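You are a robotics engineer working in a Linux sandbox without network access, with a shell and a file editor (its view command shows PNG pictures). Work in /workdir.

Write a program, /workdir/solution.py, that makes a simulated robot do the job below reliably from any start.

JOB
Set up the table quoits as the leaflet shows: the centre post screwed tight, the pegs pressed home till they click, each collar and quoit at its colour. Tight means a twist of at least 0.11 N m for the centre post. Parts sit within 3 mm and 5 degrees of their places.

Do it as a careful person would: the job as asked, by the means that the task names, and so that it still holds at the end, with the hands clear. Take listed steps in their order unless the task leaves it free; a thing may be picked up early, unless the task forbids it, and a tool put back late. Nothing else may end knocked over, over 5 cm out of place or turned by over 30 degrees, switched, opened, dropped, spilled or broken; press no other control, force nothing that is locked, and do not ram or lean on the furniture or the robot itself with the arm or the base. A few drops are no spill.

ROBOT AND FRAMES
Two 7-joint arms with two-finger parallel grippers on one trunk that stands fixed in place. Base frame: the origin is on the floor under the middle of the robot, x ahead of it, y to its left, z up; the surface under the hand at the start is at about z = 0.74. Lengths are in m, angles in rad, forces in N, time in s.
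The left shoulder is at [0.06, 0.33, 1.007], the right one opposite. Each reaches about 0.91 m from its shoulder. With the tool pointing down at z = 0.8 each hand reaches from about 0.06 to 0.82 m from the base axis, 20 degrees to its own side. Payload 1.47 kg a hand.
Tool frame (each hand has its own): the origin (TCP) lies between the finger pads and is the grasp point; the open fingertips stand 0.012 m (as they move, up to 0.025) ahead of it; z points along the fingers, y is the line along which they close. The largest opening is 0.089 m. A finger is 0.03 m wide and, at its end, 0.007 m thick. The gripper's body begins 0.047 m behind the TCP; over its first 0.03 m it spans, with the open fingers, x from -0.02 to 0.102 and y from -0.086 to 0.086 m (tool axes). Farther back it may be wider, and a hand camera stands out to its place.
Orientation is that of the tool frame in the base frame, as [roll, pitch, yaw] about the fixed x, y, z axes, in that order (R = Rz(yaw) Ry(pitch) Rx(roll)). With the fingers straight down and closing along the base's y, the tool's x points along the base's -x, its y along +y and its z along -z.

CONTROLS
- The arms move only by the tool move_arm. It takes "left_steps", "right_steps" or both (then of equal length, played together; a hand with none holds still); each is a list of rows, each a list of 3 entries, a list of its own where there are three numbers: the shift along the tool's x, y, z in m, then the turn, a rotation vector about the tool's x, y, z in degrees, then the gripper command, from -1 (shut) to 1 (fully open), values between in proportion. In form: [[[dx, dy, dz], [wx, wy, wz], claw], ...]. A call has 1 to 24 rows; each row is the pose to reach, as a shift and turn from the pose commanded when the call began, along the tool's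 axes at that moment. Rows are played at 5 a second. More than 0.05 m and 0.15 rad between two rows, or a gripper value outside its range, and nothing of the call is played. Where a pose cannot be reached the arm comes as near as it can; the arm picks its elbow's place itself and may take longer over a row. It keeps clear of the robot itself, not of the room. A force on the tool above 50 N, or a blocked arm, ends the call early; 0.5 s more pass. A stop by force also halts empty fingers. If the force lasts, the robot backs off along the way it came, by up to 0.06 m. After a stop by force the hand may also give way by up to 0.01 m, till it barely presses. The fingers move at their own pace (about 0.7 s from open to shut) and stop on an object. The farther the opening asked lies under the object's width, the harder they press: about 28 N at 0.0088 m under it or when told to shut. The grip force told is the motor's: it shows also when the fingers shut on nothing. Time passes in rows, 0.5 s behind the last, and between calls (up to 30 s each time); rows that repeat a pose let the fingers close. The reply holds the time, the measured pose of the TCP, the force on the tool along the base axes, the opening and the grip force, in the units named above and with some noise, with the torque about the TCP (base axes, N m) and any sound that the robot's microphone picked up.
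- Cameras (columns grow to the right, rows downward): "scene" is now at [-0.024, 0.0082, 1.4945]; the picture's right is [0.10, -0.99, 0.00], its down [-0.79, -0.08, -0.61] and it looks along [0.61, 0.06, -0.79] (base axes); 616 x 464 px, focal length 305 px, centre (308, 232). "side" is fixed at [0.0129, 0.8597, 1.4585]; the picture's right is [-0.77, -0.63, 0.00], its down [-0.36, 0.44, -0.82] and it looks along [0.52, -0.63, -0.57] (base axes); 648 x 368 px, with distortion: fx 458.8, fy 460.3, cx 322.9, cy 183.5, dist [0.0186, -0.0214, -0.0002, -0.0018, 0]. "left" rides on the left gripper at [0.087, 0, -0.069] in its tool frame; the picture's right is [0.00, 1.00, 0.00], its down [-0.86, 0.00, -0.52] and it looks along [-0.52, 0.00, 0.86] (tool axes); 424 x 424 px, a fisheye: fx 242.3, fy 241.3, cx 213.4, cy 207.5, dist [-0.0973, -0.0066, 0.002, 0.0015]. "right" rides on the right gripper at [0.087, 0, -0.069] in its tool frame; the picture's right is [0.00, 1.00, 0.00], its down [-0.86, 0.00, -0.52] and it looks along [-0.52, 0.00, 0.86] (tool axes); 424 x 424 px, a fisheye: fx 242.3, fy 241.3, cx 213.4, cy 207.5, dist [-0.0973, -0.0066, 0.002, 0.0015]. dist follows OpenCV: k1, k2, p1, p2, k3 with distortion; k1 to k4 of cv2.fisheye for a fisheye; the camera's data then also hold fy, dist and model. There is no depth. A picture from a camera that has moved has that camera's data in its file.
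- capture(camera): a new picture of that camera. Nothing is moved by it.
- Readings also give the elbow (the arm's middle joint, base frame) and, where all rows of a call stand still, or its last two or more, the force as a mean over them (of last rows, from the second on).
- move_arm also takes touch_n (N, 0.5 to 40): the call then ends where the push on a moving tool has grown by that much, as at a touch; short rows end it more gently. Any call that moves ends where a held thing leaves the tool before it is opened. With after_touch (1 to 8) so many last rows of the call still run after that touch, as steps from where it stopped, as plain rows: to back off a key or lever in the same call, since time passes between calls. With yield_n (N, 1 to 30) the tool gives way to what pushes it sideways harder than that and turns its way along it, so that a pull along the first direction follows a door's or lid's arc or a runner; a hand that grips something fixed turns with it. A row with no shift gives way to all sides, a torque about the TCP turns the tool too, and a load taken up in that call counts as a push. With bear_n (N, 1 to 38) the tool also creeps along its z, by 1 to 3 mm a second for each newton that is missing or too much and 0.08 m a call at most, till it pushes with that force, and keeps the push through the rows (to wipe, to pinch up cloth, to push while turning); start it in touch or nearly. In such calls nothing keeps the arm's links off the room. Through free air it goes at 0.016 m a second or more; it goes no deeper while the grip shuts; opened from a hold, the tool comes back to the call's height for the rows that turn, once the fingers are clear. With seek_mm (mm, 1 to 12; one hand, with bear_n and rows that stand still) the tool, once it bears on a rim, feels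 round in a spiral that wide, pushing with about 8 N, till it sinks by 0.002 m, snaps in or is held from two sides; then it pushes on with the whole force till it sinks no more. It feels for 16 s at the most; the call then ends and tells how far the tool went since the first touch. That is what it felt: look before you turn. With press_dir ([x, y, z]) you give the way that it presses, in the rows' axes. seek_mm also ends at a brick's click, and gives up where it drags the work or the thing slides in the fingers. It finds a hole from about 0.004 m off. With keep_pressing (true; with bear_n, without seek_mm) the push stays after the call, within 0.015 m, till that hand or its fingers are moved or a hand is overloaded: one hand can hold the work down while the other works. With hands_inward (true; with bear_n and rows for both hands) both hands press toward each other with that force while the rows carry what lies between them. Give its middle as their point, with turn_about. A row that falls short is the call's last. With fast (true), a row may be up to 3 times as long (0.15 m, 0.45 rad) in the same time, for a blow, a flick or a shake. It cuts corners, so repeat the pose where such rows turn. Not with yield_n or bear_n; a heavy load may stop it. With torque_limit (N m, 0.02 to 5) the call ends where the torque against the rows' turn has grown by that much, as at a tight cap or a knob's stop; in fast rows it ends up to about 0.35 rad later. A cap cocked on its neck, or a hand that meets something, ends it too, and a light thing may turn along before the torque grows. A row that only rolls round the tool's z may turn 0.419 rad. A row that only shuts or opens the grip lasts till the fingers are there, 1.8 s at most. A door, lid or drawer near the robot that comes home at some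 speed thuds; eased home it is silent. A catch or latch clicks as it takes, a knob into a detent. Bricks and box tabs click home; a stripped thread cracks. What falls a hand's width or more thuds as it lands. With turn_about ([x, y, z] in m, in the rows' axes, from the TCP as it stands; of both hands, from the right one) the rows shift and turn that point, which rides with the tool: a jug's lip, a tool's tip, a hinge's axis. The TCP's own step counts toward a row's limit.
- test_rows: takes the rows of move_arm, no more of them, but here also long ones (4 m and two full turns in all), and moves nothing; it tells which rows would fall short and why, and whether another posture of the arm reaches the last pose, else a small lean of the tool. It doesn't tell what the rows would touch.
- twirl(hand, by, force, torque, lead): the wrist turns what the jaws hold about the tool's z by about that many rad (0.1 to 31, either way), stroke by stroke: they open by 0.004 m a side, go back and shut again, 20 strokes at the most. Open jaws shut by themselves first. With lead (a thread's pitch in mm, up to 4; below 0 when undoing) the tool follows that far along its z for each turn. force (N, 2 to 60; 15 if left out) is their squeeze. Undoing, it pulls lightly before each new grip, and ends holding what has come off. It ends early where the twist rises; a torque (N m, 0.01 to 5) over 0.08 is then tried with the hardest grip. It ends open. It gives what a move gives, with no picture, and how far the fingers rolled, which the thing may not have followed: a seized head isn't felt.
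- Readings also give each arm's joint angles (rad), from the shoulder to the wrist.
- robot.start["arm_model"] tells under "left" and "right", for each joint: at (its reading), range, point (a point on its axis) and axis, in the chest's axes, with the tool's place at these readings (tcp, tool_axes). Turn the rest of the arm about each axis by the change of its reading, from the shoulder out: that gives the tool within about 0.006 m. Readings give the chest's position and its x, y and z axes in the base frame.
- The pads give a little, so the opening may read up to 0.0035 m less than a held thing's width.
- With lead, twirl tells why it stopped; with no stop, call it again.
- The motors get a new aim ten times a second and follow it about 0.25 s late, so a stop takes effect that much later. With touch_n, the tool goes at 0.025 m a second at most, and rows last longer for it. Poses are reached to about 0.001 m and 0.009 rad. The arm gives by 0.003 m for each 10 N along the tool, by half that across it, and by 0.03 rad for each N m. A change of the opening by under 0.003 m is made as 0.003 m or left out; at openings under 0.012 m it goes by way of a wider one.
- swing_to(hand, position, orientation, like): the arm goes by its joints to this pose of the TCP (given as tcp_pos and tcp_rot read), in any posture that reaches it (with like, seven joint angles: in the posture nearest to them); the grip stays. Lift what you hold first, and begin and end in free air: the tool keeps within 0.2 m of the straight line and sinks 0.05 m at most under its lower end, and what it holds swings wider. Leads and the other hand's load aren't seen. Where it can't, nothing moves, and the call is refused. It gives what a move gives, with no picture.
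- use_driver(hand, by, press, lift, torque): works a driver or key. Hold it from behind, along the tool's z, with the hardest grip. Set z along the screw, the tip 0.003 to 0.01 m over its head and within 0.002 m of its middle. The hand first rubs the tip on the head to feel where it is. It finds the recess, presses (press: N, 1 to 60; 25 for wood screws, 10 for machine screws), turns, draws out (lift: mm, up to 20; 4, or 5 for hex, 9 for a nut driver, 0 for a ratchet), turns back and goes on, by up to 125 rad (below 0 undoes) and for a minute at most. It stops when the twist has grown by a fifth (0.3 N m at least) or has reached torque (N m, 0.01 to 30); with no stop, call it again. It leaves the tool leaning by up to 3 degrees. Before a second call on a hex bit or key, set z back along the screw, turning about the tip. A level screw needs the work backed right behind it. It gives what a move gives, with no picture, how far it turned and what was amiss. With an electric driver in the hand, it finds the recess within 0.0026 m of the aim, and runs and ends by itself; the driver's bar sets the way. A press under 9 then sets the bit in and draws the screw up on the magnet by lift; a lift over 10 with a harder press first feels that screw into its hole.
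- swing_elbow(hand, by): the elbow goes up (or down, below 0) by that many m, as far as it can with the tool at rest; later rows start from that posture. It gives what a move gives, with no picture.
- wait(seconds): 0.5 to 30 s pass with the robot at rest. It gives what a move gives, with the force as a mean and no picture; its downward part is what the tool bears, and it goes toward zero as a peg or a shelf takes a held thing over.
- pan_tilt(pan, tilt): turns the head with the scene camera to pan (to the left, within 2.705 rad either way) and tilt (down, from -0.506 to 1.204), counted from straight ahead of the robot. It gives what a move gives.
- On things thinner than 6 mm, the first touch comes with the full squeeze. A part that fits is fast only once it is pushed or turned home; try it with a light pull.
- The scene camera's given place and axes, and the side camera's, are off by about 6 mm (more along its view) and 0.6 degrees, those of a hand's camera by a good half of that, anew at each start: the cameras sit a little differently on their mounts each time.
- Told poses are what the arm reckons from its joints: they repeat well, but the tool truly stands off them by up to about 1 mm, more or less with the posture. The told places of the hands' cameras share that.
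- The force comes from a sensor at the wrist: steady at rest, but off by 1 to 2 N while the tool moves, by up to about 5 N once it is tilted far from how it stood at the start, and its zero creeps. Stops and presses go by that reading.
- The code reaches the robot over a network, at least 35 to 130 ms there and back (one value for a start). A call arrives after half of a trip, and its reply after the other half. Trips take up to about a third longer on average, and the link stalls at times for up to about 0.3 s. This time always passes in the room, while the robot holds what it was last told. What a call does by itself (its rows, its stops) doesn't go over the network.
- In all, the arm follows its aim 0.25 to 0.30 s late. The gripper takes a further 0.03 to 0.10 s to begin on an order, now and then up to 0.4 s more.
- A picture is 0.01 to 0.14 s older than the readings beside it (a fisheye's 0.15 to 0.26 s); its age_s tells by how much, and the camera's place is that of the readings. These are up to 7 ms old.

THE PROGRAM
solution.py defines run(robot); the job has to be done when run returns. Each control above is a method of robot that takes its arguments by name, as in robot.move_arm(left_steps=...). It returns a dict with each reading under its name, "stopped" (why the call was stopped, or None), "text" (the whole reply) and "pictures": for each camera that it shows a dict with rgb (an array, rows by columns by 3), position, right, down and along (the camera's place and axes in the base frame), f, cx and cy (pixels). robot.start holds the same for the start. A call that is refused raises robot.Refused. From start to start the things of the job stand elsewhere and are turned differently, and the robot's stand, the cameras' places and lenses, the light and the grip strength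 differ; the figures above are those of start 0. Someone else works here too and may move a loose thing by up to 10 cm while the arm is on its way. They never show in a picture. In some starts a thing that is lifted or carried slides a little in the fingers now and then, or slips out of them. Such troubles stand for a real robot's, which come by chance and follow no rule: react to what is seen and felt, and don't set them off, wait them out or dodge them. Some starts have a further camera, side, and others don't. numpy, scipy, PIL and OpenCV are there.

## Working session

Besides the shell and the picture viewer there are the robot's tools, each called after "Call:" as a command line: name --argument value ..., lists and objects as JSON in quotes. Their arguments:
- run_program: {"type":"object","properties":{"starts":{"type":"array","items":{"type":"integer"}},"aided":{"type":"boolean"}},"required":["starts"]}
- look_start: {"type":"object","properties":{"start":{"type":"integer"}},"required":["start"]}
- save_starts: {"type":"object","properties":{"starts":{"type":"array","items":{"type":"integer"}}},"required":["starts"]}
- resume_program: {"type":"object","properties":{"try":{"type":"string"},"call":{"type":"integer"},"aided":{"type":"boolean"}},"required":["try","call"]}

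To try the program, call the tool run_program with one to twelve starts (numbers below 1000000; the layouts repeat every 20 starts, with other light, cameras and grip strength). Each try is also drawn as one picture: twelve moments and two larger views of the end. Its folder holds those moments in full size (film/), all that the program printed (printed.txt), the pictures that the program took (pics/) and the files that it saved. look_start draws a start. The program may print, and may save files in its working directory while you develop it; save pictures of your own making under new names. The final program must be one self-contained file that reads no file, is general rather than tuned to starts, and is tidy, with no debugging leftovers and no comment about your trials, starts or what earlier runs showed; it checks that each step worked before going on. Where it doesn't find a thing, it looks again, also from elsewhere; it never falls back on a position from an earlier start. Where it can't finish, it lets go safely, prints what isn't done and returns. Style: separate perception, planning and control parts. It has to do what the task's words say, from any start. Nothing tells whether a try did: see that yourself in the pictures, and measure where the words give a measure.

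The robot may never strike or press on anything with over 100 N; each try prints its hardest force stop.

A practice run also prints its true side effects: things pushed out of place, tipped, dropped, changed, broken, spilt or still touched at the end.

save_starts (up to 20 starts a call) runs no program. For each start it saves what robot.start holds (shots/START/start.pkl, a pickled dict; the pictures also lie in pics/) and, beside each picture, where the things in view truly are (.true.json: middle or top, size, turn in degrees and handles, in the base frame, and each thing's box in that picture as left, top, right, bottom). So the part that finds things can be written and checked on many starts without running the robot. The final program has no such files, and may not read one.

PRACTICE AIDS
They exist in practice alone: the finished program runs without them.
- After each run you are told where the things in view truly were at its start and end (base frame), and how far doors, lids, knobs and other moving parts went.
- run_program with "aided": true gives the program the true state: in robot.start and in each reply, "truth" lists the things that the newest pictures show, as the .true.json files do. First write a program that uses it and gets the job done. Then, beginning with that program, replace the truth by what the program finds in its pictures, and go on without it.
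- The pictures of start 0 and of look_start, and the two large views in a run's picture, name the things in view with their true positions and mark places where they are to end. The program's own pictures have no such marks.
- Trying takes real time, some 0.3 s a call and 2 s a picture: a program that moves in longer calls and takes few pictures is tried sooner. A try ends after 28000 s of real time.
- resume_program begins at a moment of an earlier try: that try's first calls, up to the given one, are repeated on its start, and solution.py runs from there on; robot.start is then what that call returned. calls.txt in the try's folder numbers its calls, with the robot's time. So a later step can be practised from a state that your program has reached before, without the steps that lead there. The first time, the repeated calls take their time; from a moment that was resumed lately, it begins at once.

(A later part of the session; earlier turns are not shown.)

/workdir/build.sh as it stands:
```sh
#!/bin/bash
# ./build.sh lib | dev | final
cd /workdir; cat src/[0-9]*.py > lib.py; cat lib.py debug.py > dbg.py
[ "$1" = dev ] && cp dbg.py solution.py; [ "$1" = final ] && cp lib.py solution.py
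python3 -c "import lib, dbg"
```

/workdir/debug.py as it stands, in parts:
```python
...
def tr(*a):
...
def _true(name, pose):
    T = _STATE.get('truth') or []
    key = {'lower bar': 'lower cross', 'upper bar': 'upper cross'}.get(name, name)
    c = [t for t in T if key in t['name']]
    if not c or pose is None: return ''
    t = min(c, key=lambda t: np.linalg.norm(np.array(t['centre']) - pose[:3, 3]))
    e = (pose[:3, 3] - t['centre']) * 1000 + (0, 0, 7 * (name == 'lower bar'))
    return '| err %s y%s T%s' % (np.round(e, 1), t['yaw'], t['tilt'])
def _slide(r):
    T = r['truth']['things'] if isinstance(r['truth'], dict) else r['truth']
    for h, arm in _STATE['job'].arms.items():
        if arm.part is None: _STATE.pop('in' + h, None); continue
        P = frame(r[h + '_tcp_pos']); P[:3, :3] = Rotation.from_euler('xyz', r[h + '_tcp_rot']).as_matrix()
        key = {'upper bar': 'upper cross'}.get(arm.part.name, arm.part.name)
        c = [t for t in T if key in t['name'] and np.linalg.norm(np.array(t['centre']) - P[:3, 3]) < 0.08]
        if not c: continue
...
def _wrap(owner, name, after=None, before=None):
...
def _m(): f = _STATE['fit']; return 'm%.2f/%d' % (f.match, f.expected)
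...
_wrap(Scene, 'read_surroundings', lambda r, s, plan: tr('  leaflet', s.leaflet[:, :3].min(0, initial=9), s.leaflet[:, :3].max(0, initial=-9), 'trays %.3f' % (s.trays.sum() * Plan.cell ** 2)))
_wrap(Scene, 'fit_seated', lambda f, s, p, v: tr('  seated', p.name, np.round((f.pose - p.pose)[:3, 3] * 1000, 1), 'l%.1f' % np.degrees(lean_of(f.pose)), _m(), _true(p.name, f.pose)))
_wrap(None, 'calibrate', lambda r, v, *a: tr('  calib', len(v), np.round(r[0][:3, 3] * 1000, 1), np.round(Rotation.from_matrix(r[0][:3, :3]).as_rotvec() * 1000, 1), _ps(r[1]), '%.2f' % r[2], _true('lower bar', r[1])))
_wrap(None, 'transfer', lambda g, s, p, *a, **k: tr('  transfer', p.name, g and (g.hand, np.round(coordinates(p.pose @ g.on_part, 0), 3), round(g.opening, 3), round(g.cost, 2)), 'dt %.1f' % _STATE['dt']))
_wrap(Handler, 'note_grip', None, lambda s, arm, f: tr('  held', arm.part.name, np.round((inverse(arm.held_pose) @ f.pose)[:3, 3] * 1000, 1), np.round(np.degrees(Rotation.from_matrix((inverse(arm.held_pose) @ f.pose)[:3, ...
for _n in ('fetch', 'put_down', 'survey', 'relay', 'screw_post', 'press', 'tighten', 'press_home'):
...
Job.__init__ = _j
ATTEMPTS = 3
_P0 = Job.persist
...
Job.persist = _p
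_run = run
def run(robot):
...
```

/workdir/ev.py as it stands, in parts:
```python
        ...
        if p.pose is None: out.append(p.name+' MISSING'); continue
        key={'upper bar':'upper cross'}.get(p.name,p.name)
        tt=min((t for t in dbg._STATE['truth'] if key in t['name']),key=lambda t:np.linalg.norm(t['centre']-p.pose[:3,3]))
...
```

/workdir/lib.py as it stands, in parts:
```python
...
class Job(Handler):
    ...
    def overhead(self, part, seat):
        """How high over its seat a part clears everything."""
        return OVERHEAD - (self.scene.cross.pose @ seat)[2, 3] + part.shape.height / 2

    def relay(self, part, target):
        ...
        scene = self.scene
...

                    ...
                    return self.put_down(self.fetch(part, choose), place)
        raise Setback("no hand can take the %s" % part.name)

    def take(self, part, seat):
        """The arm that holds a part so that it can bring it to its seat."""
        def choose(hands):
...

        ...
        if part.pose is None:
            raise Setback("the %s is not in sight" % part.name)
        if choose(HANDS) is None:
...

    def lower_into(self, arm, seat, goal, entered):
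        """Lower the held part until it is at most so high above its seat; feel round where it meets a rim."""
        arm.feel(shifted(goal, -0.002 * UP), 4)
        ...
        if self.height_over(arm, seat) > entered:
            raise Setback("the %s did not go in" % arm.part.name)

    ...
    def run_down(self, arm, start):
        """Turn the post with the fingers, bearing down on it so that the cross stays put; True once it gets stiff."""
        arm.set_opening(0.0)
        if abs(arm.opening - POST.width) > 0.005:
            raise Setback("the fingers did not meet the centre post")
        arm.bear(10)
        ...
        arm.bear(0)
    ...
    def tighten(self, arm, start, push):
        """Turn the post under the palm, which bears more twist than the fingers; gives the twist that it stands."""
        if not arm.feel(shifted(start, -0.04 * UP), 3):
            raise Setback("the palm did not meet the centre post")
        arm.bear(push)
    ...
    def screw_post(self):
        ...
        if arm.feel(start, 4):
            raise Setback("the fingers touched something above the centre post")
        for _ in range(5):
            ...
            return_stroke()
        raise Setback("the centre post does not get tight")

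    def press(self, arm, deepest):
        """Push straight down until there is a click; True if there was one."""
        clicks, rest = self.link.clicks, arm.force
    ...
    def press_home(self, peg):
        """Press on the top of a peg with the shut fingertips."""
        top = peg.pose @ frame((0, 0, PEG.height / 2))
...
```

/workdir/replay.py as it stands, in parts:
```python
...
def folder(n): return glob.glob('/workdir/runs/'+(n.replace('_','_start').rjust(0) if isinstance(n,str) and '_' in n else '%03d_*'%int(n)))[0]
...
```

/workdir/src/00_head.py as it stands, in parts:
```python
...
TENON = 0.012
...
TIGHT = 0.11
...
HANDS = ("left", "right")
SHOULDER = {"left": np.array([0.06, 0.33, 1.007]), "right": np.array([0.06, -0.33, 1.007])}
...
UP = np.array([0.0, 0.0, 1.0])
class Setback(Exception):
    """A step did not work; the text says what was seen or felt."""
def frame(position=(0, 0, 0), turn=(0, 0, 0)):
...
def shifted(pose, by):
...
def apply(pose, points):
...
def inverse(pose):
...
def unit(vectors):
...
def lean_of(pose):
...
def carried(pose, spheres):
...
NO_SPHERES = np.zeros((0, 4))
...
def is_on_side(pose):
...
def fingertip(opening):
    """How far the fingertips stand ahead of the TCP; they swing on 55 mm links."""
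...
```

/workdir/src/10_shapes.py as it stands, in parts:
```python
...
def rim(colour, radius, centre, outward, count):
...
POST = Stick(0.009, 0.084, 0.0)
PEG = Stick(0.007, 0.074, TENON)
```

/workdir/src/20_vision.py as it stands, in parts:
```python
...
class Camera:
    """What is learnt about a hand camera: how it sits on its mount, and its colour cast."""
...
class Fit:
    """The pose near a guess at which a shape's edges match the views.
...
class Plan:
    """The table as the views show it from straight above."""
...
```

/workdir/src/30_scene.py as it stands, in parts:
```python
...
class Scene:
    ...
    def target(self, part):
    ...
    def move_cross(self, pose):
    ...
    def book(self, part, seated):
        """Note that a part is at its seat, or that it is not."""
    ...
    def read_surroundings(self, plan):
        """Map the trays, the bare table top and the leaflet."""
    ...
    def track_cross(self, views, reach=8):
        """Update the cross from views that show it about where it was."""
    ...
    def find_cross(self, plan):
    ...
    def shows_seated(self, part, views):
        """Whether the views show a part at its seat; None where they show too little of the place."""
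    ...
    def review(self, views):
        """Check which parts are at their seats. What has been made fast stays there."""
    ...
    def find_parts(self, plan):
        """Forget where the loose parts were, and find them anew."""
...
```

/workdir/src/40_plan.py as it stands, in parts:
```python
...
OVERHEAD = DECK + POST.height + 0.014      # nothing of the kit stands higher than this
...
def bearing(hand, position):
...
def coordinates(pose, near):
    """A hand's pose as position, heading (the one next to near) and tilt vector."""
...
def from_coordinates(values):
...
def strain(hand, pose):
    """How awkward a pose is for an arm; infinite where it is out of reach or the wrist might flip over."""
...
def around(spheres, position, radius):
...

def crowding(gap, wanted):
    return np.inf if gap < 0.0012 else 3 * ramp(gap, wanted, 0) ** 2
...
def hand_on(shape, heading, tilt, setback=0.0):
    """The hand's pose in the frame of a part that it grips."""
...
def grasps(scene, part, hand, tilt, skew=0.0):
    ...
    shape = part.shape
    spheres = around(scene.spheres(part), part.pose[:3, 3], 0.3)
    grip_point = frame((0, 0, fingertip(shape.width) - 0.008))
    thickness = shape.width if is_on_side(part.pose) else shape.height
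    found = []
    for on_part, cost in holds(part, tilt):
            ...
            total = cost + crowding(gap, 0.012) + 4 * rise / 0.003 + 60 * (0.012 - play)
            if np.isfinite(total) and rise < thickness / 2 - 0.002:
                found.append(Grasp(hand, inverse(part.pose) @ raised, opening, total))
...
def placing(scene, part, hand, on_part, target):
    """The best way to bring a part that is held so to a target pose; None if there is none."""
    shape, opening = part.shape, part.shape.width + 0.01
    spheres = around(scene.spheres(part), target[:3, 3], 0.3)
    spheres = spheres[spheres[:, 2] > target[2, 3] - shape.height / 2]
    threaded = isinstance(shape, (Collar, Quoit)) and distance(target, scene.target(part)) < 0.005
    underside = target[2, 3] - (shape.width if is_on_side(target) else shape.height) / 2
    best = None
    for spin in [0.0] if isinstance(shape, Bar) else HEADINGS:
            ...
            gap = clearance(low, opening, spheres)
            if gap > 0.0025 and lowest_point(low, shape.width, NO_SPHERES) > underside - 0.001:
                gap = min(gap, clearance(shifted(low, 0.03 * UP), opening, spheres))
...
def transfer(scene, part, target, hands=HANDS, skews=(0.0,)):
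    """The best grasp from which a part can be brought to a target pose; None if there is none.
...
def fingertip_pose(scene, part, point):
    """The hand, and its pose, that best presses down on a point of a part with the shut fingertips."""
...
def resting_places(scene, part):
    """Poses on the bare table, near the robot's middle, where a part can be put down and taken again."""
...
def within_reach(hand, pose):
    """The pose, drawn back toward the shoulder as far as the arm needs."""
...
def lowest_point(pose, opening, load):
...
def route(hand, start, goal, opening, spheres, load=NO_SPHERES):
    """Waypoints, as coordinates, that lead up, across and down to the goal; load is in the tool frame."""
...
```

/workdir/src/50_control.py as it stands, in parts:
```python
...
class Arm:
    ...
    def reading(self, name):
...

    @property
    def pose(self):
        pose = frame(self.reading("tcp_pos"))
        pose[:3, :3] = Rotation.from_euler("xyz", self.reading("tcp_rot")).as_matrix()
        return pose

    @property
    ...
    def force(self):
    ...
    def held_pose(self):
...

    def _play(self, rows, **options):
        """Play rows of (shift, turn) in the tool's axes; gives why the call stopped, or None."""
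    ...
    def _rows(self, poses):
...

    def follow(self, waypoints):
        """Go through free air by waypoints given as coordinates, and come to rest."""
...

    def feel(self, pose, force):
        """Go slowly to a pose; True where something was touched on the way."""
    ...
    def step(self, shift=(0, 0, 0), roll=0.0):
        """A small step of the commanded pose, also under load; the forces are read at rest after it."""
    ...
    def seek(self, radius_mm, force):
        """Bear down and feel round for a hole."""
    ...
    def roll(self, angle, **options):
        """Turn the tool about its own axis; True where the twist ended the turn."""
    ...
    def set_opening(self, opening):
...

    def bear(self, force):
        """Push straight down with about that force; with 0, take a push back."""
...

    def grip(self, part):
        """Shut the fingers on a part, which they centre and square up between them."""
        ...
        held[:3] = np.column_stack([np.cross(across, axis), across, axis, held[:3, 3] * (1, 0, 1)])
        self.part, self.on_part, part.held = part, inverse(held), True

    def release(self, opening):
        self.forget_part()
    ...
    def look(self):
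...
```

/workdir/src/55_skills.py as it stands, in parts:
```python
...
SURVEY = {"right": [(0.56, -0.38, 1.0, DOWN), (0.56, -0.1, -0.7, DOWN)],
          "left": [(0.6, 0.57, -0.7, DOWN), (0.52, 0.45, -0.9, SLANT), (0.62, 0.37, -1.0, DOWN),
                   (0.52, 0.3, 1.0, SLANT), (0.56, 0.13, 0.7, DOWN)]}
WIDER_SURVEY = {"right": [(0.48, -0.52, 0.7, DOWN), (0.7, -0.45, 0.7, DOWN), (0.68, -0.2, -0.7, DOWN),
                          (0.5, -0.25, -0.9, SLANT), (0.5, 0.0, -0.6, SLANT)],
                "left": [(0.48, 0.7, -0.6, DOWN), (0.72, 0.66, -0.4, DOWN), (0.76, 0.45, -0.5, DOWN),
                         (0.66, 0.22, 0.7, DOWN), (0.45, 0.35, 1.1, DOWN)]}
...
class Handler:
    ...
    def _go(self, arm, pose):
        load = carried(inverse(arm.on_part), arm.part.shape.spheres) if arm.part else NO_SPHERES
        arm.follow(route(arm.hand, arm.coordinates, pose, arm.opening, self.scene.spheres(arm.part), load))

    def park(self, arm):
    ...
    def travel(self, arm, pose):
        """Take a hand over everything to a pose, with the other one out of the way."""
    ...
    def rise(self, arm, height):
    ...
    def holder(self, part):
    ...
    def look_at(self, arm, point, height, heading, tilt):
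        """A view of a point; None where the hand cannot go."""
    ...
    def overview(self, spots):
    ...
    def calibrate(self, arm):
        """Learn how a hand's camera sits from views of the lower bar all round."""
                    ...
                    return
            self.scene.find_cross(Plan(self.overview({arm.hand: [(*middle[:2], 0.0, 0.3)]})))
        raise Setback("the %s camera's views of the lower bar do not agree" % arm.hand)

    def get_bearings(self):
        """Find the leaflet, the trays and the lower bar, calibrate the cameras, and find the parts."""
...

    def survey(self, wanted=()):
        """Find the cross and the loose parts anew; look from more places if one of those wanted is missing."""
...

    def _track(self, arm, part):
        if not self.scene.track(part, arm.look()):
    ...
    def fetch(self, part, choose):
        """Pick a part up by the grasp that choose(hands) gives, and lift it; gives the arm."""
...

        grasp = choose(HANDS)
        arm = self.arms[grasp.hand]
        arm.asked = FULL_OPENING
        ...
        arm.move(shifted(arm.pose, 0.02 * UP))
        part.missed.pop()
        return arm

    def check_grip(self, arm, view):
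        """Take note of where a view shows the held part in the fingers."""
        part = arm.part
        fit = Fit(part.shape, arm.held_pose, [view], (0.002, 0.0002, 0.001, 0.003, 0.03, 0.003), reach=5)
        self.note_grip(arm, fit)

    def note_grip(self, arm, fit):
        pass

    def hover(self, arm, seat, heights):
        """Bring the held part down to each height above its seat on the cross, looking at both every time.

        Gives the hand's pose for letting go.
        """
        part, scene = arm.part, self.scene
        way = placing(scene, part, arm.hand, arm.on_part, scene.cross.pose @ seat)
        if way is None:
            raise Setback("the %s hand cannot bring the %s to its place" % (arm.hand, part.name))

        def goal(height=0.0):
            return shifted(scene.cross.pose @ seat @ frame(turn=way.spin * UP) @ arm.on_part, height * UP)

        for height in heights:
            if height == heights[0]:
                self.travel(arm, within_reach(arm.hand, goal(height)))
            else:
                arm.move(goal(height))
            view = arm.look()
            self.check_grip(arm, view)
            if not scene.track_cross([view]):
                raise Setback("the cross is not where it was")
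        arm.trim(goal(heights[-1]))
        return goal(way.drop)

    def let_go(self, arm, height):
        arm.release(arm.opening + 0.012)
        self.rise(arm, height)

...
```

```bash
cd /workdir; python3 - <<'E'
def sub(f,a,b,n=1):
    s=open(f).read(); assert a in s,(f,a); open(f,'w').write(s.replace(a,b,n))
f='/workdir/src/40_plan.py'
sub(f,'''    spheres = around(scene.spheres(part), part.pose[:3, 3], 0.3)
    grip_point = frame((0, 0, fingertip(shape.width) - 0.008))
    thickness = shape.width if is_on_side(part.pose) else shape.height
''','''    spheres = neighbours(scene, part, part.pose)
    grip_point = frame((0, 0, fingertip(shape.width) - 0.008))
''')
sub(f,'rise < thickness / 2 - 0.002','rise < part.pose[2, 3] - underside(shape, part.pose) - 0.002')
sub(f,'''    spheres = around(scene.spheres(part), target[:3, 3], 0.3)
    spheres = spheres[spheres[:, 2] > target[2, 3] - shape.height / 2]
''','''    spheres = neighbours(scene, part, target)
''')
sub(f,'''    underside = target[2, 3] - (shape.width if is_on_side(target) else shape.height) / 2
''','')
sub(f,'> underside - 0.001:','> underside(shape, target) - 0.001:')
sub(f,'''def crowding(''','''def underside(shape, pose):
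    return pose[2, 3] - (shape.width if is_on_side(pose) else shape.height) / 2


def neighbours(scene, part, pose):
    """The spheres round a part at some pose, without those of what it rests on."""
    spheres = around(scene.spheres(part), pose[:3, 3], 0.3)
    return spheres[spheres[:, 2] > underside(part.shape, pose)]


def crowding(''')
f='/workdir/src/50_control.py'
s=open(f).read()
a=s.index('    def follow('); b=s.index('    def feel(')
s=s[:a]+'''    def _sweep(self, waypoints):
        stride = 0.025 if self.part else 0.04
        poses, here = [], self.coordinates
        for there in waypoints:
            span = max(np.linalg.norm((there - here)[:3]) / stride, np.linalg.norm((there - here)[3:]) / 0.125)
            if span > 0.02 or there is waypoints[-1]:
                # The first and the last row of a stretch are half as long as the others.
                count = max(int(np.ceil(span)), 1)
                poses += [from_coordinates(here + min((row + 0.5) / count, 1) * (there - here)) for row in range(count + 1)]
                here = there
        poses += poses[-1:] * 2
        for first in range(0, len(poses), 24):
            stopped = self._play(self._rows(poses[first:first + 24]))
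            if stopped:
                raise Setback("the %s arm was stopped: %s" % (self.hand, stopped))

    def follow(self, waypoints):
        """Go through free air by waypoints given as coordinates, and come to rest."""
        for remaining in (waypoints, waypoints[-1:]):
            self._sweep(remaining)
            off = inverse(self.aim) @ self.pose
            shift, turn = off[:3, 3], Rotation.from_matrix(off[:3, :3]).as_rotvec()
            if np.linalg.norm(shift) < 0.003 and np.linalg.norm(turn) < 0.03:
                self.aim = self.aim @ frame(0.25 * shift, 0.25 * turn)
                return
            self.aim = self.pose
        if np.linalg.norm(shift) > 0.015 or np.linalg.norm(turn) > 0.1:
            raise Setback("the %s arm fell short by %.3f m" % (self.hand, np.linalg.norm(shift)))

    def move(self, pose):
        self.follow([coordinates(pose, self.coordinates[3])])

    def trim(self, pose):
        """Come as near to a pose close by as the joints' steps allow."""
        for _ in range(3):
            error = pose[:3, 3] - self.pose[:3, 3]
            turn = Rotation.from_matrix(pose[:3, :3] @ self.pose[:3, :3].T).magnitude()
            if np.linalg.norm(error[:2]) < 0.0005 and abs(error[2]) < 0.002 and turn < 0.012:
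                return
            self.move(pose)

'''+s[b:]
a=s.index('    def bear('); b=s.index('    def grip(')
s=s[:a]+'''    def lean_in(self, depth):
        """Aim deeper under load. The arm then gives outward, which a step toward the shoulder makes up for."""
        inward = unit((SHOULDER[self.hand] - self.pose[:3, 3]) * (1, 1, 0))
        self.step(depth * (0.3 * inward - UP) + np.clip(0.0003 * self.force * (1, 1, 0), -0.002, 0.002))

    def bear(self, force):
        """Push straight down with about that force."""
        for _ in range(12):
            missing = force - self.force[2]
            if abs(missing) < 2:
                break
            self.lean_in(np.clip(0.0007 * missing, -0.008, 0.006))

    def ease(self):
        """Take a push back."""
        for _ in range(8):
            if self.force[2] < 2:
                break
            self.lean_in(-min(0.0007 * self.force[2], 0.008))
        self.aim = self.pose

'''+s[b:]
s=s.replace('''        self.part, self.on_part, part.held = part, inverse(held), True
''','''        self.part, self.on_part, part.held = part, inverse(held), True
        part.pose = self.held_pose
''')
open(f,'w').write(s)

f='/workdir/src/55_skills.py'
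s=open(f).read()
a=s.index('    def survey('); b=s.index('    def _track(')
s=s[:a]+'''    def survey(self, part):
        """Find the cross and the parts anew; look from more places if the one that is wanted is missing."""
        scene, views = self.scene, []
        for spots in (SURVEY, WIDER_SURVEY):
            views += self.overview(spots)
            plan = Plan(views)
            found = scene.find_cross(plan)
            if found:
                scene.read_surroundings(plan)
                scene.review(views)
                scene.find_parts(plan)
                if part.pose is not None:
                    return
        if not found:
            raise Setback("the cross is not in sight")

    def look_for_cross(self, arm):
        """Find the cross anew with one hand."""
        views = []
        for x, y, heading in ((0.62, 0.05, 0.0), (0.55, -0.05, -0.6), (0.55, 0.15, 0.6)):
            views += self.overview({arm.hand: [(x, y, bearing(arm.hand, np.array([x, y, 0])) + heading, 0.3)]})
            if views and self.scene.find_cross(Plan(views)):
                return
        raise Setback("the cross is not in sight")

    def inspect(self):
        """Look at the cross from all round, and check what is at its seat."""
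        middle, views = self.scene.cross.pose[:3, 3], []
        for hand, arm in self.arms.items():
            views += [self.look_at(arm, middle, 1.0, bearing(hand, middle) + heading, 0.15) for heading in (-1.3, 1.3)]
        views = [view for view in views if view]
        if len(views) < 2 or not self.scene.track_cross(views):
            raise Setback("the cross is not where it was")
        self.scene.review(views)

'''+s[b:]
s=s.replace('''            self.scene.find_cross(Plan(self.overview({arm.hand: [(*middle[:2], 0.0, 0.3)]})))
''','''            self.look_for_cross(arm)
''')
a=s.index('        part.missed.pop()')
s=s[:a]+'''        part.missed.pop()
        self.check_grip(arm, arm.look())
        return arm

    def check_grip(self, arm, view):
        """Follow a held part that has slid between the pads."""
        shape, held = arm.part.shape, arm.held_pose
        steady = Fit(shape, held, [view], (0.001, 0.0002, 0.001, 0.003, 0.01, 0.003), reach=4)
        slid = Fit(shape, held, [view], (0.004, 0.0002, 0.004, 0.003, 0.08, 0.003), reach=12)
        self.note_grip(arm, steady, slid)
        if slid.match > steady.match + 0.15:
            arm.on_part = inverse(slid.pose) @ arm.pose

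    def note_grip(self, arm, steady, slid):
        pass

    def hover(self, arm, heights):
        """Bring the held part down to each height above its seat, looking at it and at the cross every time.

        Gives the hand's pose for letting go.
        """
        part, scene = arm.part, self.scene
        way = placing(scene, part, arm.hand, arm.on_part, scene.target(part))
        if way is None:
            raise Setback("the %s hand cannot bring the %s to its place" % (arm.hand, part.name))

        def goal(height):
            return shifted(scene.target(part) @ frame(turn=way.spin * UP) @ arm.on_part, height * UP)

        for height in heights:
            if height == heights[0]:
                self.travel(arm, within_reach(arm.hand, goal(height)))
            else:
                arm.move(goal(height + way.drop))
            view = arm.look()
            self.check_grip(arm, view)
            if not scene.track_cross([view]):
                raise Setback("the cross is not where it was")
            arm.trim(goal(height + way.drop * (height != heights[0])))
        return goal(way.drop)

    def let_go(self, arm):
        """Open the fingers and take them up clear of everything."""
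        arm.release(arm.opening + 0.012)
        self.withdraw(arm)

    def withdraw(self, arm):
        height = OVERHEAD - lowest_point(arm.pose, arm.opening, arm.load)
        if height > 0:
            self.rise(arm, height)

    def put_down(self, arm, place):
        """Lay the held part on the table at a pose."""
        part = arm.part
        way = placing(self.scene, part, arm.hand, arm.on_part, place)
        if way is None:
            raise Setback("the %s hand cannot put the %s down" % (arm.hand, part.name))
        goal = place @ frame(turn=way.spin * UP) @ arm.on_part
        self.travel(arm, shifted(goal, 0.03 * UP))
        arm.feel(shifted(goal, -0.008 * UP), 4)
        self.let_go(arm)
        part.pose = place
'''
s=s.replace('''        load = carried(inverse(arm.on_part), arm.part.shape.spheres) if arm.part else NO_SPHERES
        arm.follow(route(arm.hand, arm.coordinates, pose, arm.opening, self.scene.spheres(arm.part), load))''','''        arm.follow(route(arm.hand, arm.coordinates, pose, arm.opening, self.scene.spheres(arm.part), arm.load))''')
s=s.replace('''        grasp = choose(HANDS)
        arm =''','''        grasp = choose(HANDS)
        arm =''')
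open(f,'w').write(s)
sub('/workdir/src/50_control.py','''    def _play(self''','''    @property
    def load(self):
        """The spheres of the held part in the tool frame."""
        return carried(inverse(self.on_part), self.part.shape.spheres) if self.part else NO_SPHERES

    def _play(self''')
E
cat > src/60_job.py <<'E'


# ----------------------------------------------------------------------------
# The job
# ----------------------------------------------------------------------------

ATTEMPTS = 7
STROKE = 4.6                       # how far the wrist turns the post at a time


class Job(Handler):
    def height_over_seat(self, arm):
        return arm.held_pose[2, 3] - self.scene.target(arm.part)[2, 3]

    def overhead(self, part):
        """How high over its seat a part clears everything."""
        return OVERHEAD - underside(part.shape, self.scene.target(part))

    def relay(self, part):
        """Put a part down where a hand can take it on to its seat."""
        scene = self.scene
        lying_at = part.pose
        for skews in ((0.0,), np.radians([-8, 8, -14, 14])):
            for place in resting_places(scene, part):
                def choose(hands):
                    return transfer(scene, part, place, hands, skews)

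                part.pose = place
                onward = transfer(scene, part, scene.target(part))
                part.pose = lying_at
                if onward and choose(HANDS):
                    return self.put_down(self.fetch(part, choose), place)
        raise Setback("no hand can take the %s" % part.name)

    def take(self, part):
        """The arm that holds a part so that it can bring it to its seat."""
        def choose(hands):
            return transfer(self.scene, part, self.scene.target(part), hands)

        if part.held:
            return self.holder(part)
        if part.pose is None:
            raise Setback("the %s is not in sight" % part.name)
        if choose(HANDS) is None:
            self.relay(part)
        return self.fetch(part, choose)

    def lower(self, arm, goal, entered):
        """Lower the held part until it is at most so high above its seat; feel round where it meets a rim."""
        arm.feel(shifted(goal, -0.001 * UP), 4)
        for radius_mm in (4, 8):
            if self.height_over_seat(arm) > entered:
                arm.seek(radius_mm, 8)
        if self.height_over_seat(arm) > entered:
            raise Setback("the %s did not go in" % arm.part.name)

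    def leave(self, arm):
        """Let go of a part at its seat, and look whether it has stayed there."""
        part = arm.part
        part.placings += 1
        arm.ease()
        arm.release(arm.opening + 0.012)
        self.scene.book(part, True)
        self.withdraw(arm)
        view = arm.look()
        if not self.scene.track_cross([view]):
            raise Setback("the cross is not where it was")
        if self.scene.shows_seated(part, [view]) is False:
            raise Setback("the %s does not seem to be at its place" % part.name)

    def lay_upper_bar(self, part):
        arm = self.take(part)
        self.lower(arm, self.hover(arm, (0.08, 0.031)), 0.003)
        self.leave(arm)

    def stand_post(self, part):
        arm = self.take(part)
        self.lower(arm, self.hover(arm, (0.07, 0.022)), 0.008)
        self.leave(arm)

    def run_down(self, arm):
        """Turn the post with the fingers, bearing down on it so that the cross stays put; True once it gets stiff."""
        arm.set_opening(0.0)
        if abs(arm.opening - POST.width) > 0.005:
            raise Setback("the fingers did not meet the centre post")
        arm.bear(10)
        stiff = arm.roll(STROKE, torque_limit=0.08)
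        arm.ease()
        arm.set_opening(0.034)
        return stiff

    def tighten(self, arm, start, push):
        """Turn the post under the palm, which bears more twist than the fingers; gives the twist that it stands."""
        if not arm.feel(shifted(start, -0.04 * UP), 3):
            raise Setback("the palm did not meet the centre post")
        arm.bear(push)
        arm.roll(STROKE - 0.5, torque_limit=1.7 * TIGHT)
        arm.bear(push)
        twists = [0.0, 0.0]
        while len(twists) < 9 and min(twists[-2:]) < 2 * TIGHT:
            arm.step(roll=0.05)
            twists.append(arm.reading("torque")[2])
        arm.ease()
        return np.median(twists[-3:])

    def screw_post(self, post):
        arm = min(self.arms.values(), key=lambda arm: strain(arm.hand, post.pose @ hand_on(POST, 0.0, 0.0)))
        heading = bearing(arm.hand, post.pose[:3, 3]) + STROKE / 2
        on_post = hand_on(POST, heading, 0.0)
        arm.asked = 0.04
        self.travel(arm, shifted(on_post, post.pose[:3, 3] + 0.05 * UP))
        if not self.scene.track_cross([arm.look()]):
            raise Setback("the cross is not where it was")
        start = shifted(on_post, post.pose[:3, 3])

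        def return_stroke():
            if arm.pose[2, 3] < start[2, 3] - 0.01:
                self.rise(arm, 0.008)
            arm.roll(arm.coordinates[3] - heading)
            arm.move(start)

        arm.move(shifted(start, 0.03 * UP))
        if arm.feel(start, 4):
            raise Setback("the fingers touched something above the centre post")
        for _ in range(5):
            stiff = self.run_down(arm)
            return_stroke()
            if stiff:
                break
        for push in (28, 28, 32, 36, 36, 36, 36, 36):
            post.fast = self.tighten(arm, start, push) > 1.6 * TIGHT
            if post.fast:
                return self.withdraw(arm)
            return_stroke()
        raise Setback("the centre post does not get tight")

    def press(self, arm, deepest):
        """Push straight down until there is a click; True if there was one."""
        clicks = self.link.clicks
        for _ in range(24):
            if self.link.clicks > clicks or arm.force[2] > 42 or arm.pose[2, 3] < deepest:
                break
            arm.lean_in(0.003)
        arm.ease()
        return self.link.clicks > clicks

    def insert_peg(self, peg):
        arm = self.take(peg)
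        goal = self.hover(arm, (self.overhead(peg), TENON + 0.008))
        self.lower(arm, goal, TENON - 0.0015)
        peg.fast = self.press(arm, goal[2, 3] - 0.004)
        self.leave(arm)

    def press_home(self, peg):
        """Press on the top of a peg with the shut fingertips."""
        hand, goal = fingertip_pose(self.scene, peg, apply(peg.pose, (0, 0, PEG.height / 2)))
        arm = self.arms[hand]
        arm.asked = 0.0
        self.travel(arm, shifted(goal, 0.025 * UP))
        if not arm.feel(shifted(goal, -0.003 * UP), 3):
            raise Setback("the fingertips did not meet the %s" % peg.name)
        peg.fast = self.press(arm, goal[2, 3] - 0.004) or arm.pose[2, 3] < goal[2, 3] + 0.002
        self.withdraw(arm)
        if not peg.fast:
            raise Setback("the %s does not go home" % peg.name)

    def thread_ring(self, ring):
        arm = self.take(ring)
        goal = self.hover(arm, (self.overhead(ring), 0.02) if isinstance(ring.shape, Quoit) else (self.overhead(ring),))
        self.lower(arm, goal, 0.04)
        self.leave(arm)

    def to_do(self):
        """What is left of the leaflet's steps, in their order, as (words, action, part)."""
        scene = self.scene
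        steps = [(scene.upper.seated, "lay the %s", self.lay_upper_bar, scene.upper),
                 (scene.post.seated, "stand the %s on the cross", self.stand_post, scene.post),
                 (scene.post.fast, "screw the %s tight", self.screw_post, scene.post)]
        for peg in scene.pegs:
            steps += [(peg.seated, "put in the %s", self.insert_peg, peg), (peg.fast, "press home the %s", self.press_home, peg)]
        steps += [(ring.seated, "put on the %s", self.thread_ring, ring) for ring in scene.collars + scene.quoits]
        return [(words % part.name, action, part) for done, words, action, part in steps if not done]

    def recover(self, part):
        """After a setback: take the hands up and see how things stand."""
        for arm in self.arms.values():
            arm.ease()
            if arm.part is None and arm.asked == 0:
                arm.set_opening(arm.opening + 0.012)
            self.withdraw(arm)
        if part.held:
            self.look_for_cross(self.holder(part))
        else:
            self.survey(part)

    def work(self):
        """Do the steps; after a setback, look round and take up the first one that is not done."""
        failures = collections.Counter()
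        troubled = None
        while max(failures.values(), default=0) < ATTEMPTS:
            words, action, part = (self.to_do() or [("inspect the cross", None, self.scene.cross)])[0]
            try:
                if troubled:
                    self.recover(troubled)
                    troubled = None
                elif action:
                    action(part)
                else:
                    self.inspect()
                    if not self.to_do():
                        return
                    raise Setback("something is not at its place")
            except Setback as setback:
                print("Setback while trying to %s: %s." % (words, setback))
                failures[words] += 1
                troubled = troubled or part

    def finish(self):
        """Lay down whatever is still held, and take the hands away."""
        for arm in self.arms.values():
            arm.ease()
            self.withdraw(arm)
            self.park(arm)


def run(robot):
    job = Job(robot)
    try:
        job.get_bearings()
        job.work()
        job.finish()
    except Setback as setback:
        print("Stopped: %s." % setback)
    left = [words for words, _, _ in job.to_do()]
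    print("Not done: %s." % "; ".join(left) if left else "The table quoits are set up.")
E
python3 - <<'E'
s=open('/workdir/debug.py').read()
s=s.replace(""".get(name, name)
    c = [t for t in T if key in t['name']]""",""".get(name, 'peg' if name.startswith('peg') else name)
    c = [t for t in T if key in t['name']]""")
s=s.replace("""    return '| err %s""","""    if np.linalg.norm(e) > 30: return '| -'
    return '| err %s""")
s=s.replace("key = {'upper bar': 'upper cross'}.get(arm.part.name, arm.part.name)","key = {'upper bar': 'upper cross'}.get(arm.part.name, 'peg' if arm.part.shape is PEG else arm.part.name)")
s=s.replace("- P[:3, 3]) < 0.08]","- (P @ inverse(arm.on_part))[:3, 3]) < 0.025]")
a=s.index("_wrap(Scene, 'fit_seated'"); b=s.index("_wrap(None, 'calibrate'")
s=s[:a]+"""_wrap(Scene, 'shows_seated', lambda r, s, p, v: (r or p.seated) and tr('  seated', p.name, r, len(v), np.round((_STATE['fit'].pose - s.target(p))[:3, 3] * 1000, 1), 'l%.1f' % np.degrees(lean_of(_STATE['fit'].pose)), _m(), _true(p.name, _STATE['fit'].pose)))
"""+s[b:]
a=s.index("_wrap(Handler, 'note_grip'"); b=s.index("_S0 = ")
s=s[:a]+"""def _d(arm, f):
    d = inverse(arm.pose) @ f.pose @ arm.on_part
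    c = (inverse(arm.pose) @ f.pose)[:3, 3] - inverse(arm.on_part)[:3, 3]
    return '%s r%.1f m%.2f/%d' % (np.round(c * 1000, 1), np.degrees(Rotation.from_matrix(d[:3, :3]).as_rotvec()[1]), f.match, f.expected)
_wrap(Handler, 'note_grip', None, lambda s, arm, a, b: tr('  held', arm.part.name, _d(arm, a), '|', _d(arm, b), 'true', np.round(_STATE.get('in' + arm.hand, []), 1), 'at', np.round(arm.coordinates, 2)))
for _n in ('fetch', 'put_down', 'survey', 'relay', 'screw_post', 'press', 'tighten', 'press_home', 'inspect', 'look_for_cross'):
    _wrap(Job, _n, None, (lambda n: lambda s, *a, **k: tr(n.upper(), *[x.name for x in a if isinstance(x, Part)]))(_n))
"""+s[b:]
a=s.index("ATTEMPTS = 3"); b=s.index("_run = run")
s=s[:a]+"ATTEMPTS = 4\n"+s[b:]
open('/workdir/debug.py','w').write(s)
E
./build.sh lib
cat > /tmp/a.py <<'E'
import sys; sys.path.insert(0,'/workdir')
from dev import *
for n in ('019_0','019_31'):
    log=pickle.load(open(folder(n)+'/log.pkl','rb'))[1]
    caps=[k for k,e in enumerate(log,1) if e[0]=='capture']
    cams={h:Camera() for h in HANDS}; V=views(n,cams); vs=[V[i] for i in caps[:7]]
    S=Scene(); P=Plan(vs); S.find_cross(P)
    for sl in (slice(7,12),slice(12,17)):
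        cv=[V[i] for i in caps[sl]]; m,pose,match=calibrate(cv,S.cross.shape,S.cross.pose); cv[0].camera.mount=m; S.move_cross(pose)
    T={}
    for v in vs:
        for t in v.truth or []: T[(t['name'],tuple(t['centre']))]=t
    pickle.dump((vs,list(T.values()),[V[i] for i in caps[7:17]]),open('cache/%s.pkl'%n,'wb'))
E
python3 /tmp/a.py; sed -i "s/key={'upper bar':'upper cross'}.get(p.name,p.name)/key={'upper bar':'upper cross'}.get(p.name,'peg' if p.shape is PEG else p.name)/" ev.py; python3 ev.py 0 | cut -c1-300
```

```text
013_21 True leaf [ 0.8335 -0.2341] 0.23 trays 0.141 10 12.4s []
013_22 True leaf [ 0.8155 -0.0658] 0.4 trays 0.142 10 11.7s ['blue collar [2.8 1.1 0.5] l0/0']
013_23 True leaf [ 0.8369 -0.0828] 0.38 trays 0.142 10 11.7s []
013_24 True leaf [ 0.7624 -0.0872] 0.37 trays 0.140 10 12.2s ['upper bar [ 4.8 -2.3  2. ] l0/9', 'green quoit [-2.6 -0.7 -3.7] l12/11']
013_25 True leaf [ 0.822 -0.127] 0.33 trays 0.140 10 12.1s ['peg for blue [-2.6 -0.7  0.7] l0/0', 'yellow collar [-0.9 -0.9  2.6] l7/0']
013_26 True leaf [ 0.8018 -0.0911] 0.37 trays 0.143 10 11.9s []
013_27 True leaf [ 0.8174 -0.1095] 0.35 trays 0.138 10 11.3s []
013_28 True leaf [ 0.7555 -0.1445] 0.32 trays 0.144 10 11.7s []
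013_29 True leaf [ 0.8037 -0.1431] 0.32 trays 0.145 10 12.0s []
013_30 True leaf [ 0.8766 -0.0826] 0.38 trays 0.145 10 11.2s ['centre post [-2.5  1.2  0.2] l0/0', 'peg for red [-2.8  0.3  0.4] l0/0']
019_0 True leaf [ 0.7699 -0.128 ] 0.34 trays 0.142 10 11.7s ['yellow collar [-0.1  0.6  2. ] l13/0']
019_31 True leaf [ 0.8175 -0.1732] 0.29 trays 0.141 10 10.8s []
```

```bash
cd /workdir; ./build.sh dev
```

```text
(no output)
```

Call:
run_program --starts '[32,33,34,35]' --aided true

```text
start 32: the program ran to its end; ended at 733 s after 416 calls; force stops 0; side effects: quoit yellow is still touched; picture: runs/020_start32/film.png
truly, at the start (base frame, m): lower cross bar middle [0.605, 0.15, 0.757], turned -90.0 degrees; upper cross bar middle [0.432, 0.467, 0.758], turned 103.0 degrees; red collar middle [0.56, 0.411, 0.754], turned -90.0 degrees; red quoit middle [0.527, -0.384, 0.745], turned 177.0 degrees; blue collar middle [0.577, 0.66, 0.746], turned -61.0 degrees; blue quoit middle [0.46, -0.078, 0.753], turned 46.0 degrees; yellow collar middle [0.56, 0.357, 0.754], turned -90.0 degrees; yellow quoit middle [0.602, -0.201, 0.753], turned -83.0 degrees; green collar middle [0.548, 0.46, 0.754], turned -145.0 degrees; green quoit middle [0.476, -0.186, 0.753], turned -167.0 degrees; white collar middle [0.56, 0.519, 0.754], turned -90.0 degrees; white quoit middle [0.595, -0.066, 0.753], turned -96.0 degrees; centre post middle [0.645, 0.36, 0.79], turned -90.0 degrees; peg middle [0.645, 0.565, 0.788], turned -90.0 degrees; peg middle [0.645, 0.515, 0.788], turned -90.0 degrees; peg middle [0.645, 0.465, 0.788], turned -90.0 degrees
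truly, at the end (base frame, m): lower cross bar middle [0.598, 0.159, 0.757], turned -91.0 degrees; upper cross bar middle [0.597, 0.158, 0.75], turned -1.0 degrees; red collar middle [0.599, 0.248, 0.767], turned -112.0 degrees; red quoit middle [0.527, -0.384, 0.745], turned 177.0 degrees; blue collar middle [0.596, 0.069, 0.767], turned -121.0 degrees; blue quoit middle [0.597, 0.069, 0.766], turned 65.0 degrees; yellow collar middle [0.507, 0.16, 0.766], turned -161.0 degrees; yellow quoit middle [0.361, -0.529, 0.983], turned -98.0 degrees; green collar middle [0.687, 0.157, 0.766], turned 106.0 degrees; green quoit middle [0.688, 0.157, 0.765], turned -157.0 degrees; white collar middle [0.598, 0.16, 0.766], turned -135.0 degrees; white quoit middle [0.595, -0.066, 0.753], turned -96.0 degrees; centre post middle [0.598, 0.159, 0.802], turned -136.0 degrees; peg middle [0.599, 0.249, 0.785], turned -122.0 degrees; peg middle [0.507, 0.16, 0.785], turned -159.0 degrees; peg middle [0.687, 0.157, 0.785], turned 179.0 degrees
Setback while trying to put on the yellow quoit: the right arm fell short by 0.083 m.
Setback while trying to put on the yellow quoit: the right arm fell short by 0.114 m.
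Setback while trying to put on the yellow quoit: the right arm fell short by 0.115 m.
Setback while trying to put on the yellow quoit: the right arm fell short by 0.114 m.
Not done: put on the yellow quoit; put on the red quoit; put on the white quoit.
calls 416 t 732.6 cpu 37

start 33: the program ran to its end; ended at 674 s after 373 calls; force stops 0; side effects: collar yellow is still touched; picture: runs/020_start33/film.png
truly, at the start (base frame, m): lower cross bar middle [0.605, -0.05, 0.757], turned -90.0 degrees; upper cross bar middle [0.467, 0.29, 0.758], turned 98.0 degrees; red collar middle [0.605, 0.212, 0.754], turned -74.0 degrees; red quoit middle [0.73, -0.437, 0.745], turned 124.0 degrees; blue collar middle [0.608, 0.485, 0.746], turned -36.0 degrees; blue quoit middle [0.506, -0.25, 0.753], turned -175.0 degrees; yellow collar middle [0.594, 0.15, 0.754], turned -76.0 degrees; yellow quoit middle [0.578, -0.424, 0.753], turned 162.0 degrees; green collar middle [0.568, 0.263, 0.754], turned -94.0 degrees; green quoit middle [0.48, -0.428, 0.753], turned -90.0 degrees; white collar middle [0.603, 0.306, 0.754], turned 82.0 degrees; white quoit middle [0.602, -0.284, 0.753], turned -94.0 degrees; centre post middle [0.644, 0.152, 0.79], turned -94.0 degrees; peg middle [0.66, 0.357, 0.788], turned -94.0 degrees; peg middle [0.656, 0.307, 0.788], turned -94.0 degrees; peg middle [0.652, 0.257, 0.788], turned -94.0 degrees
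truly, at the end (base frame, m): lower cross bar middle [0.602, -0.053, 0.757], turned -90.0 degrees; upper cross bar middle [0.601, -0.053, 0.75], turned 0.0 degrees; red collar middle [0.604, 0.212, 0.754], turned -75.0 degrees; red quoit middle [0.73, -0.437, 0.745], turned 124.0 degrees; blue collar middle [0.601, -0.143, 0.767], turned -18.0 degrees; blue quoit middle [0.506, -0.25, 0.753], turned -175.0 degrees; yellow collar middle [0.513, -0.051, 0.865], turned -2.0 degrees; yellow quoit middle [0.578, -0.424, 0.753], turned 162.0 degrees; green collar middle [0.692, -0.053, 0.766], turned -35.0 degrees; green quoit middle [0.48, -0.428, 0.753], turned -90.0 degrees; white collar middle [0.602, 0.306, 0.754], turned 82.0 degrees; white quoit middle [0.602, -0.284, 0.753], turned -94.0 degrees; centre post middle [0.602, -0.053, 0.802], turned -124.0 degrees; peg middle [0.602, 0.037, 0.785], turned -126.0 degrees; peg middle [0.511, -0.053, 0.785], turned -175.0 degrees; peg middle [0.691, -0.053, 0.785], turned -64.0 degrees
Setback while trying to lay the upper bar: the upper bar is not where it was.
Setback while trying to put on the yellow collar: the left hand cannot take the yellow collar.
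solution.py", line 1907, in run
    try: _run(_Rec(robot))
         ~~~~^^^^^^^^^^^^^
  File "solution.py", line 1809, in run
    job.work()
    ~~~~~~~~^^
  File "solution.py", line 1786, in work
    action(part)
    ~~~~~~^^^^^^
  File "solution.py", line 1748, in thread_ring
    goal = self.hover(arm, (self.overhead(ring), 0.02) if isinstance(ring.shape, Quoit) else (self.overhead(ring),))
  File "solution.py", line 1554, in hover
    if not scene.track_cross([view]):
           ~~~~~~~~~~~~~~~~~^^^^^^^^
  File "solution.py", line 1874, in g
    t = _time.process_time(); r = f(*a, **k)
                                  ~^^^^^^^^^
  File "solution.py", line 725, in track_cross
    spheres = self.hiding(self.cross, *[self.upper] * self.upper.seated)
                                       ~~~~~~~~~~~~~^~~~~~~~~~~~~~~~~~~
TypeError: can't multiply sequence by non-int of type 'numpy.bool'

calls 373 t 674.4 cpu 41

start 34: the program ran to its end; ended at 627 s after 331 calls; force stops 0; side effects: quoit cross is still touched; picture: runs/020_start34/film.png
truly, at the start (base frame, m): lower cross bar middle [0.605, 0.05, 0.757], turned -90.0 degrees; upper cross bar middle [0.8, 0.492, 0.75], turned 118.0 degrees; red collar middle [0.54, 0.313, 0.754], turned -93.0 degrees; red quoit middle [0.651, -0.356, 0.753], turned -156.0 degrees; blue collar middle [0.507, 0.584, 0.746], turned -126.0 degrees; blue quoit middle [0.474, -0.201, 0.753], turned 157.0 degrees; yellow collar middle [0.476, 0.245, 0.754], turned 158.0 degrees; yellow quoit middle [0.559, -0.284, 0.753], turned 79.0 degrees; green collar middle [0.582, 0.366, 0.754], turned -98.0 degrees; green quoit middle [0.431, -0.309, 0.75], turned -51.0 degrees; white collar middle [0.545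, 0.421, 0.754], turned -93.0 degrees; white quoit middle [0.621, -0.164, 0.753], turned -120.0 degrees; centre post middle [0.622, 0.258, 0.79], turned -93.0 degrees; peg middle [0.632, 0.463, 0.788], turned -93.0 degrees; peg middle [0.63, 0.413, 0.788], turned -93.0 degrees; peg middle [0.627, 0.363, 0.788], turned -93.0 degrees
truly, at the end (base frame, m): lower cross bar middle [0.604, 0.052, 0.83], turned -91.0 degrees; upper cross bar middle [0.603, 0.052, 0.823], turned -1.0 degrees; red collar middle [0.54, 0.313, 0.754], turned -93.0 degrees; red quoit middle [0.651, -0.356, 0.753], turned -156.0 degrees; blue collar middle [0.507, 0.584, 0.746], turned -126.0 degrees; blue quoit middle [0.474, -0.201, 0.753], turned 157.0 degrees; yellow collar middle [0.476, 0.245, 0.754], turned 158.0 degrees; yellow quoit middle [0.559, -0.284, 0.753], turned 79.0 degrees; green collar middle [0.581, 0.366, 0.754], turned -98.0 degrees; green quoit middle [0.431, -0.309, 0.75], turned -51.0 degrees; white collar middle [0.545, 0.421, 0.754], turned -93.0 degrees; white quoit middle [0.621, -0.164, 0.753], turned -120.0 degrees; centre post middle [0.608, 0.053, 0.875], turned -146.0 degrees; peg middle [0.608, 0.143, 0.856], turned -124.0 degrees; peg middle [0.517, 0.054, 0.866], turned -174.0 degrees; peg middle [0.696, 0.052, 0.85], turned -160.0 degrees
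Setback while trying to put on the blue collar: no hand can take the blue collar.
ile "solution.py", line 1907, in run
    try: _run(_Rec(robot))
         ~~~~^^^^^^^^^^^^^
  File "solution.py", line 1809, in run
    job.work()
    ~~~~~~~~^^
  File "solution.py", line 1786, in work
    action(part)
    ~~~~~~^^^^^^
  File "solution.py", line 1652, in lay_upper_bar
    self.lower(arm, self.hover(arm, (0.08, 0.031)), 0.003)
                    ~~~~~~~~~~^^^^^^^^^^^^^^^^^^^^
  File "solution.py", line 1554, in hover
    if not scene.track_cross([view]):
           ~~~~~~~~~~~~~~~~~^^^^^^^^
  File "solution.py", line 1874, in g
    t = _time.process_time(); r = f(*a, **k)
                                  ~^^^^^^^^^
  File "solution.py", line 725, in track_cross
    spheres = self.hiding(self.cross, *[self.upper] * self.upper.seated)
                                       ~~~~~~~~~~~~~^~~~~~~~~~~~~~~~~~~
TypeError: can't multiply sequence by non-int of type 'numpy.bool'

calls 331 t 626.6 cpu 65

start 35: the program ran to its end; ended at 496 s after 257 calls; force stops 0; side effects: quoit peg1 is still touched; picture: runs/020_start35/film.png
truly, at the start (base frame, m): lower cross bar middle [0.605, 0.0, 0.757], turned -90.0 degrees; upper cross bar middle [0.475, 0.315, 0.758], turned -90.0 degrees; red collar middle [0.59, 0.258, 0.754], turned 0.0 degrees; red quoit middle [0.618, -0.452, 0.753], turned -6.0 degrees; blue collar middle [0.578, 0.457, 0.752], turned 104.0 degrees; blue quoit middle [0.491, -0.27, 0.753], turned 147.0 degrees; yellow collar middle [0.56, 0.207, 0.754], turned -90.0 degrees; yellow quoit middle [0.613, -0.338, 0.753], turned -101.0 degrees; green collar middle [0.56, 0.315, 0.754], turned -90.0 degrees; green quoit middle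 [0.486, -0.369, 0.753], turned -46.0 degrees; white collar middle [0.6, 0.37, 0.754], turned -136.0 degrees; white quoit middle [0.629, -0.254, 0.753], turned -101.0 degrees; centre post middle [0.645, 0.21, 0.79], turned -90.0 degrees; peg middle [0.645, 0.415, 0.788], turned -90.0 degrees; peg middle [0.645, 0.365, 0.788], turned -90.0 degrees; peg middle [0.645, 0.315, 0.788], turned -90.0 degrees
truly, at the end (base frame, m): lower cross bar middle [0.603, 0.002, 0.757], turned -97.0 degrees; upper cross bar middle [0.603, 0.002, 0.75], turned -7.0 degrees; red collar middle [0.589, 0.258, 0.754], turned 0.0 degrees; red quoit middle [0.618, -0.452, 0.753], turned -6.0 degrees; blue collar middle [0.578, 0.457, 0.752], turned 104.0 degrees; blue quoit middle [0.491, -0.27, 0.753], turned 147.0 degrees; yellow collar middle [0.559, 0.207, 0.754], turned -90.0 degrees; yellow quoit middle [0.613, -0.338, 0.753], turned -101.0 degrees; green collar middle [0.559, 0.315, 0.754], turned -90.0 degrees; green quoit middle [0.486, -0.369, 0.753], turned -46.0 degrees; white collar middle [0.599, 0.37, 0.754], turned -136.0 degrees; white quoit middle [0.629, -0.254, 0.753], turned -101.0 degrees; centre post middle [0.603, 0.002, 0.802], turned -145.0 degrees; peg middle [0.644, 0.415, 0.788], turned -90.0 degrees; peg middle [0.514, 0.012, 0.894], turned -172.0 degrees; peg middle [0.693, -0.01, 0.785], turned -156.0 degrees
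Setback while trying to put in the peg for yellow: the peg for yellow left the fingers.
Traceback (most recent call last):
  File "solution.py", line 1907, in run
    try: _run(_Rec(robot))
         ~~~~^^^^^^^^^^^^^
  File "solution.py", line 1809, in run
    job.work()
    ~~~~~~~~^^
  File "solution.py", line 1786, in work
    action(part)
    ~~~~~~^^^^^^
  File "solution.py", line 1728, in insert_peg
    goal = self.hover(arm, (self.overhead(peg), TENON + 0.008))
  File "solution.py", line 1554, in hover
    if not scene.track_cross([view]):
           ~~~~~~~~~~~~~~~~~^^^^^^^^
  File "solution.py", line 1874, in g
    t = _time.process_time(); r = f(*a, **k)
                                  ~^^^^^^^^^
  File "solution.py", line 725, in track_cross
    spheres = self.hiding(self.cross, *[self.upper] * self.upper.seated)
                                       ~~~~~~~~~~~~~^~~~~~~~~~~~~~~~~~~
TypeError: can't multiply sequence by non-int of type 'numpy.bool'

calls 257 t 496.2 cpu 28
```

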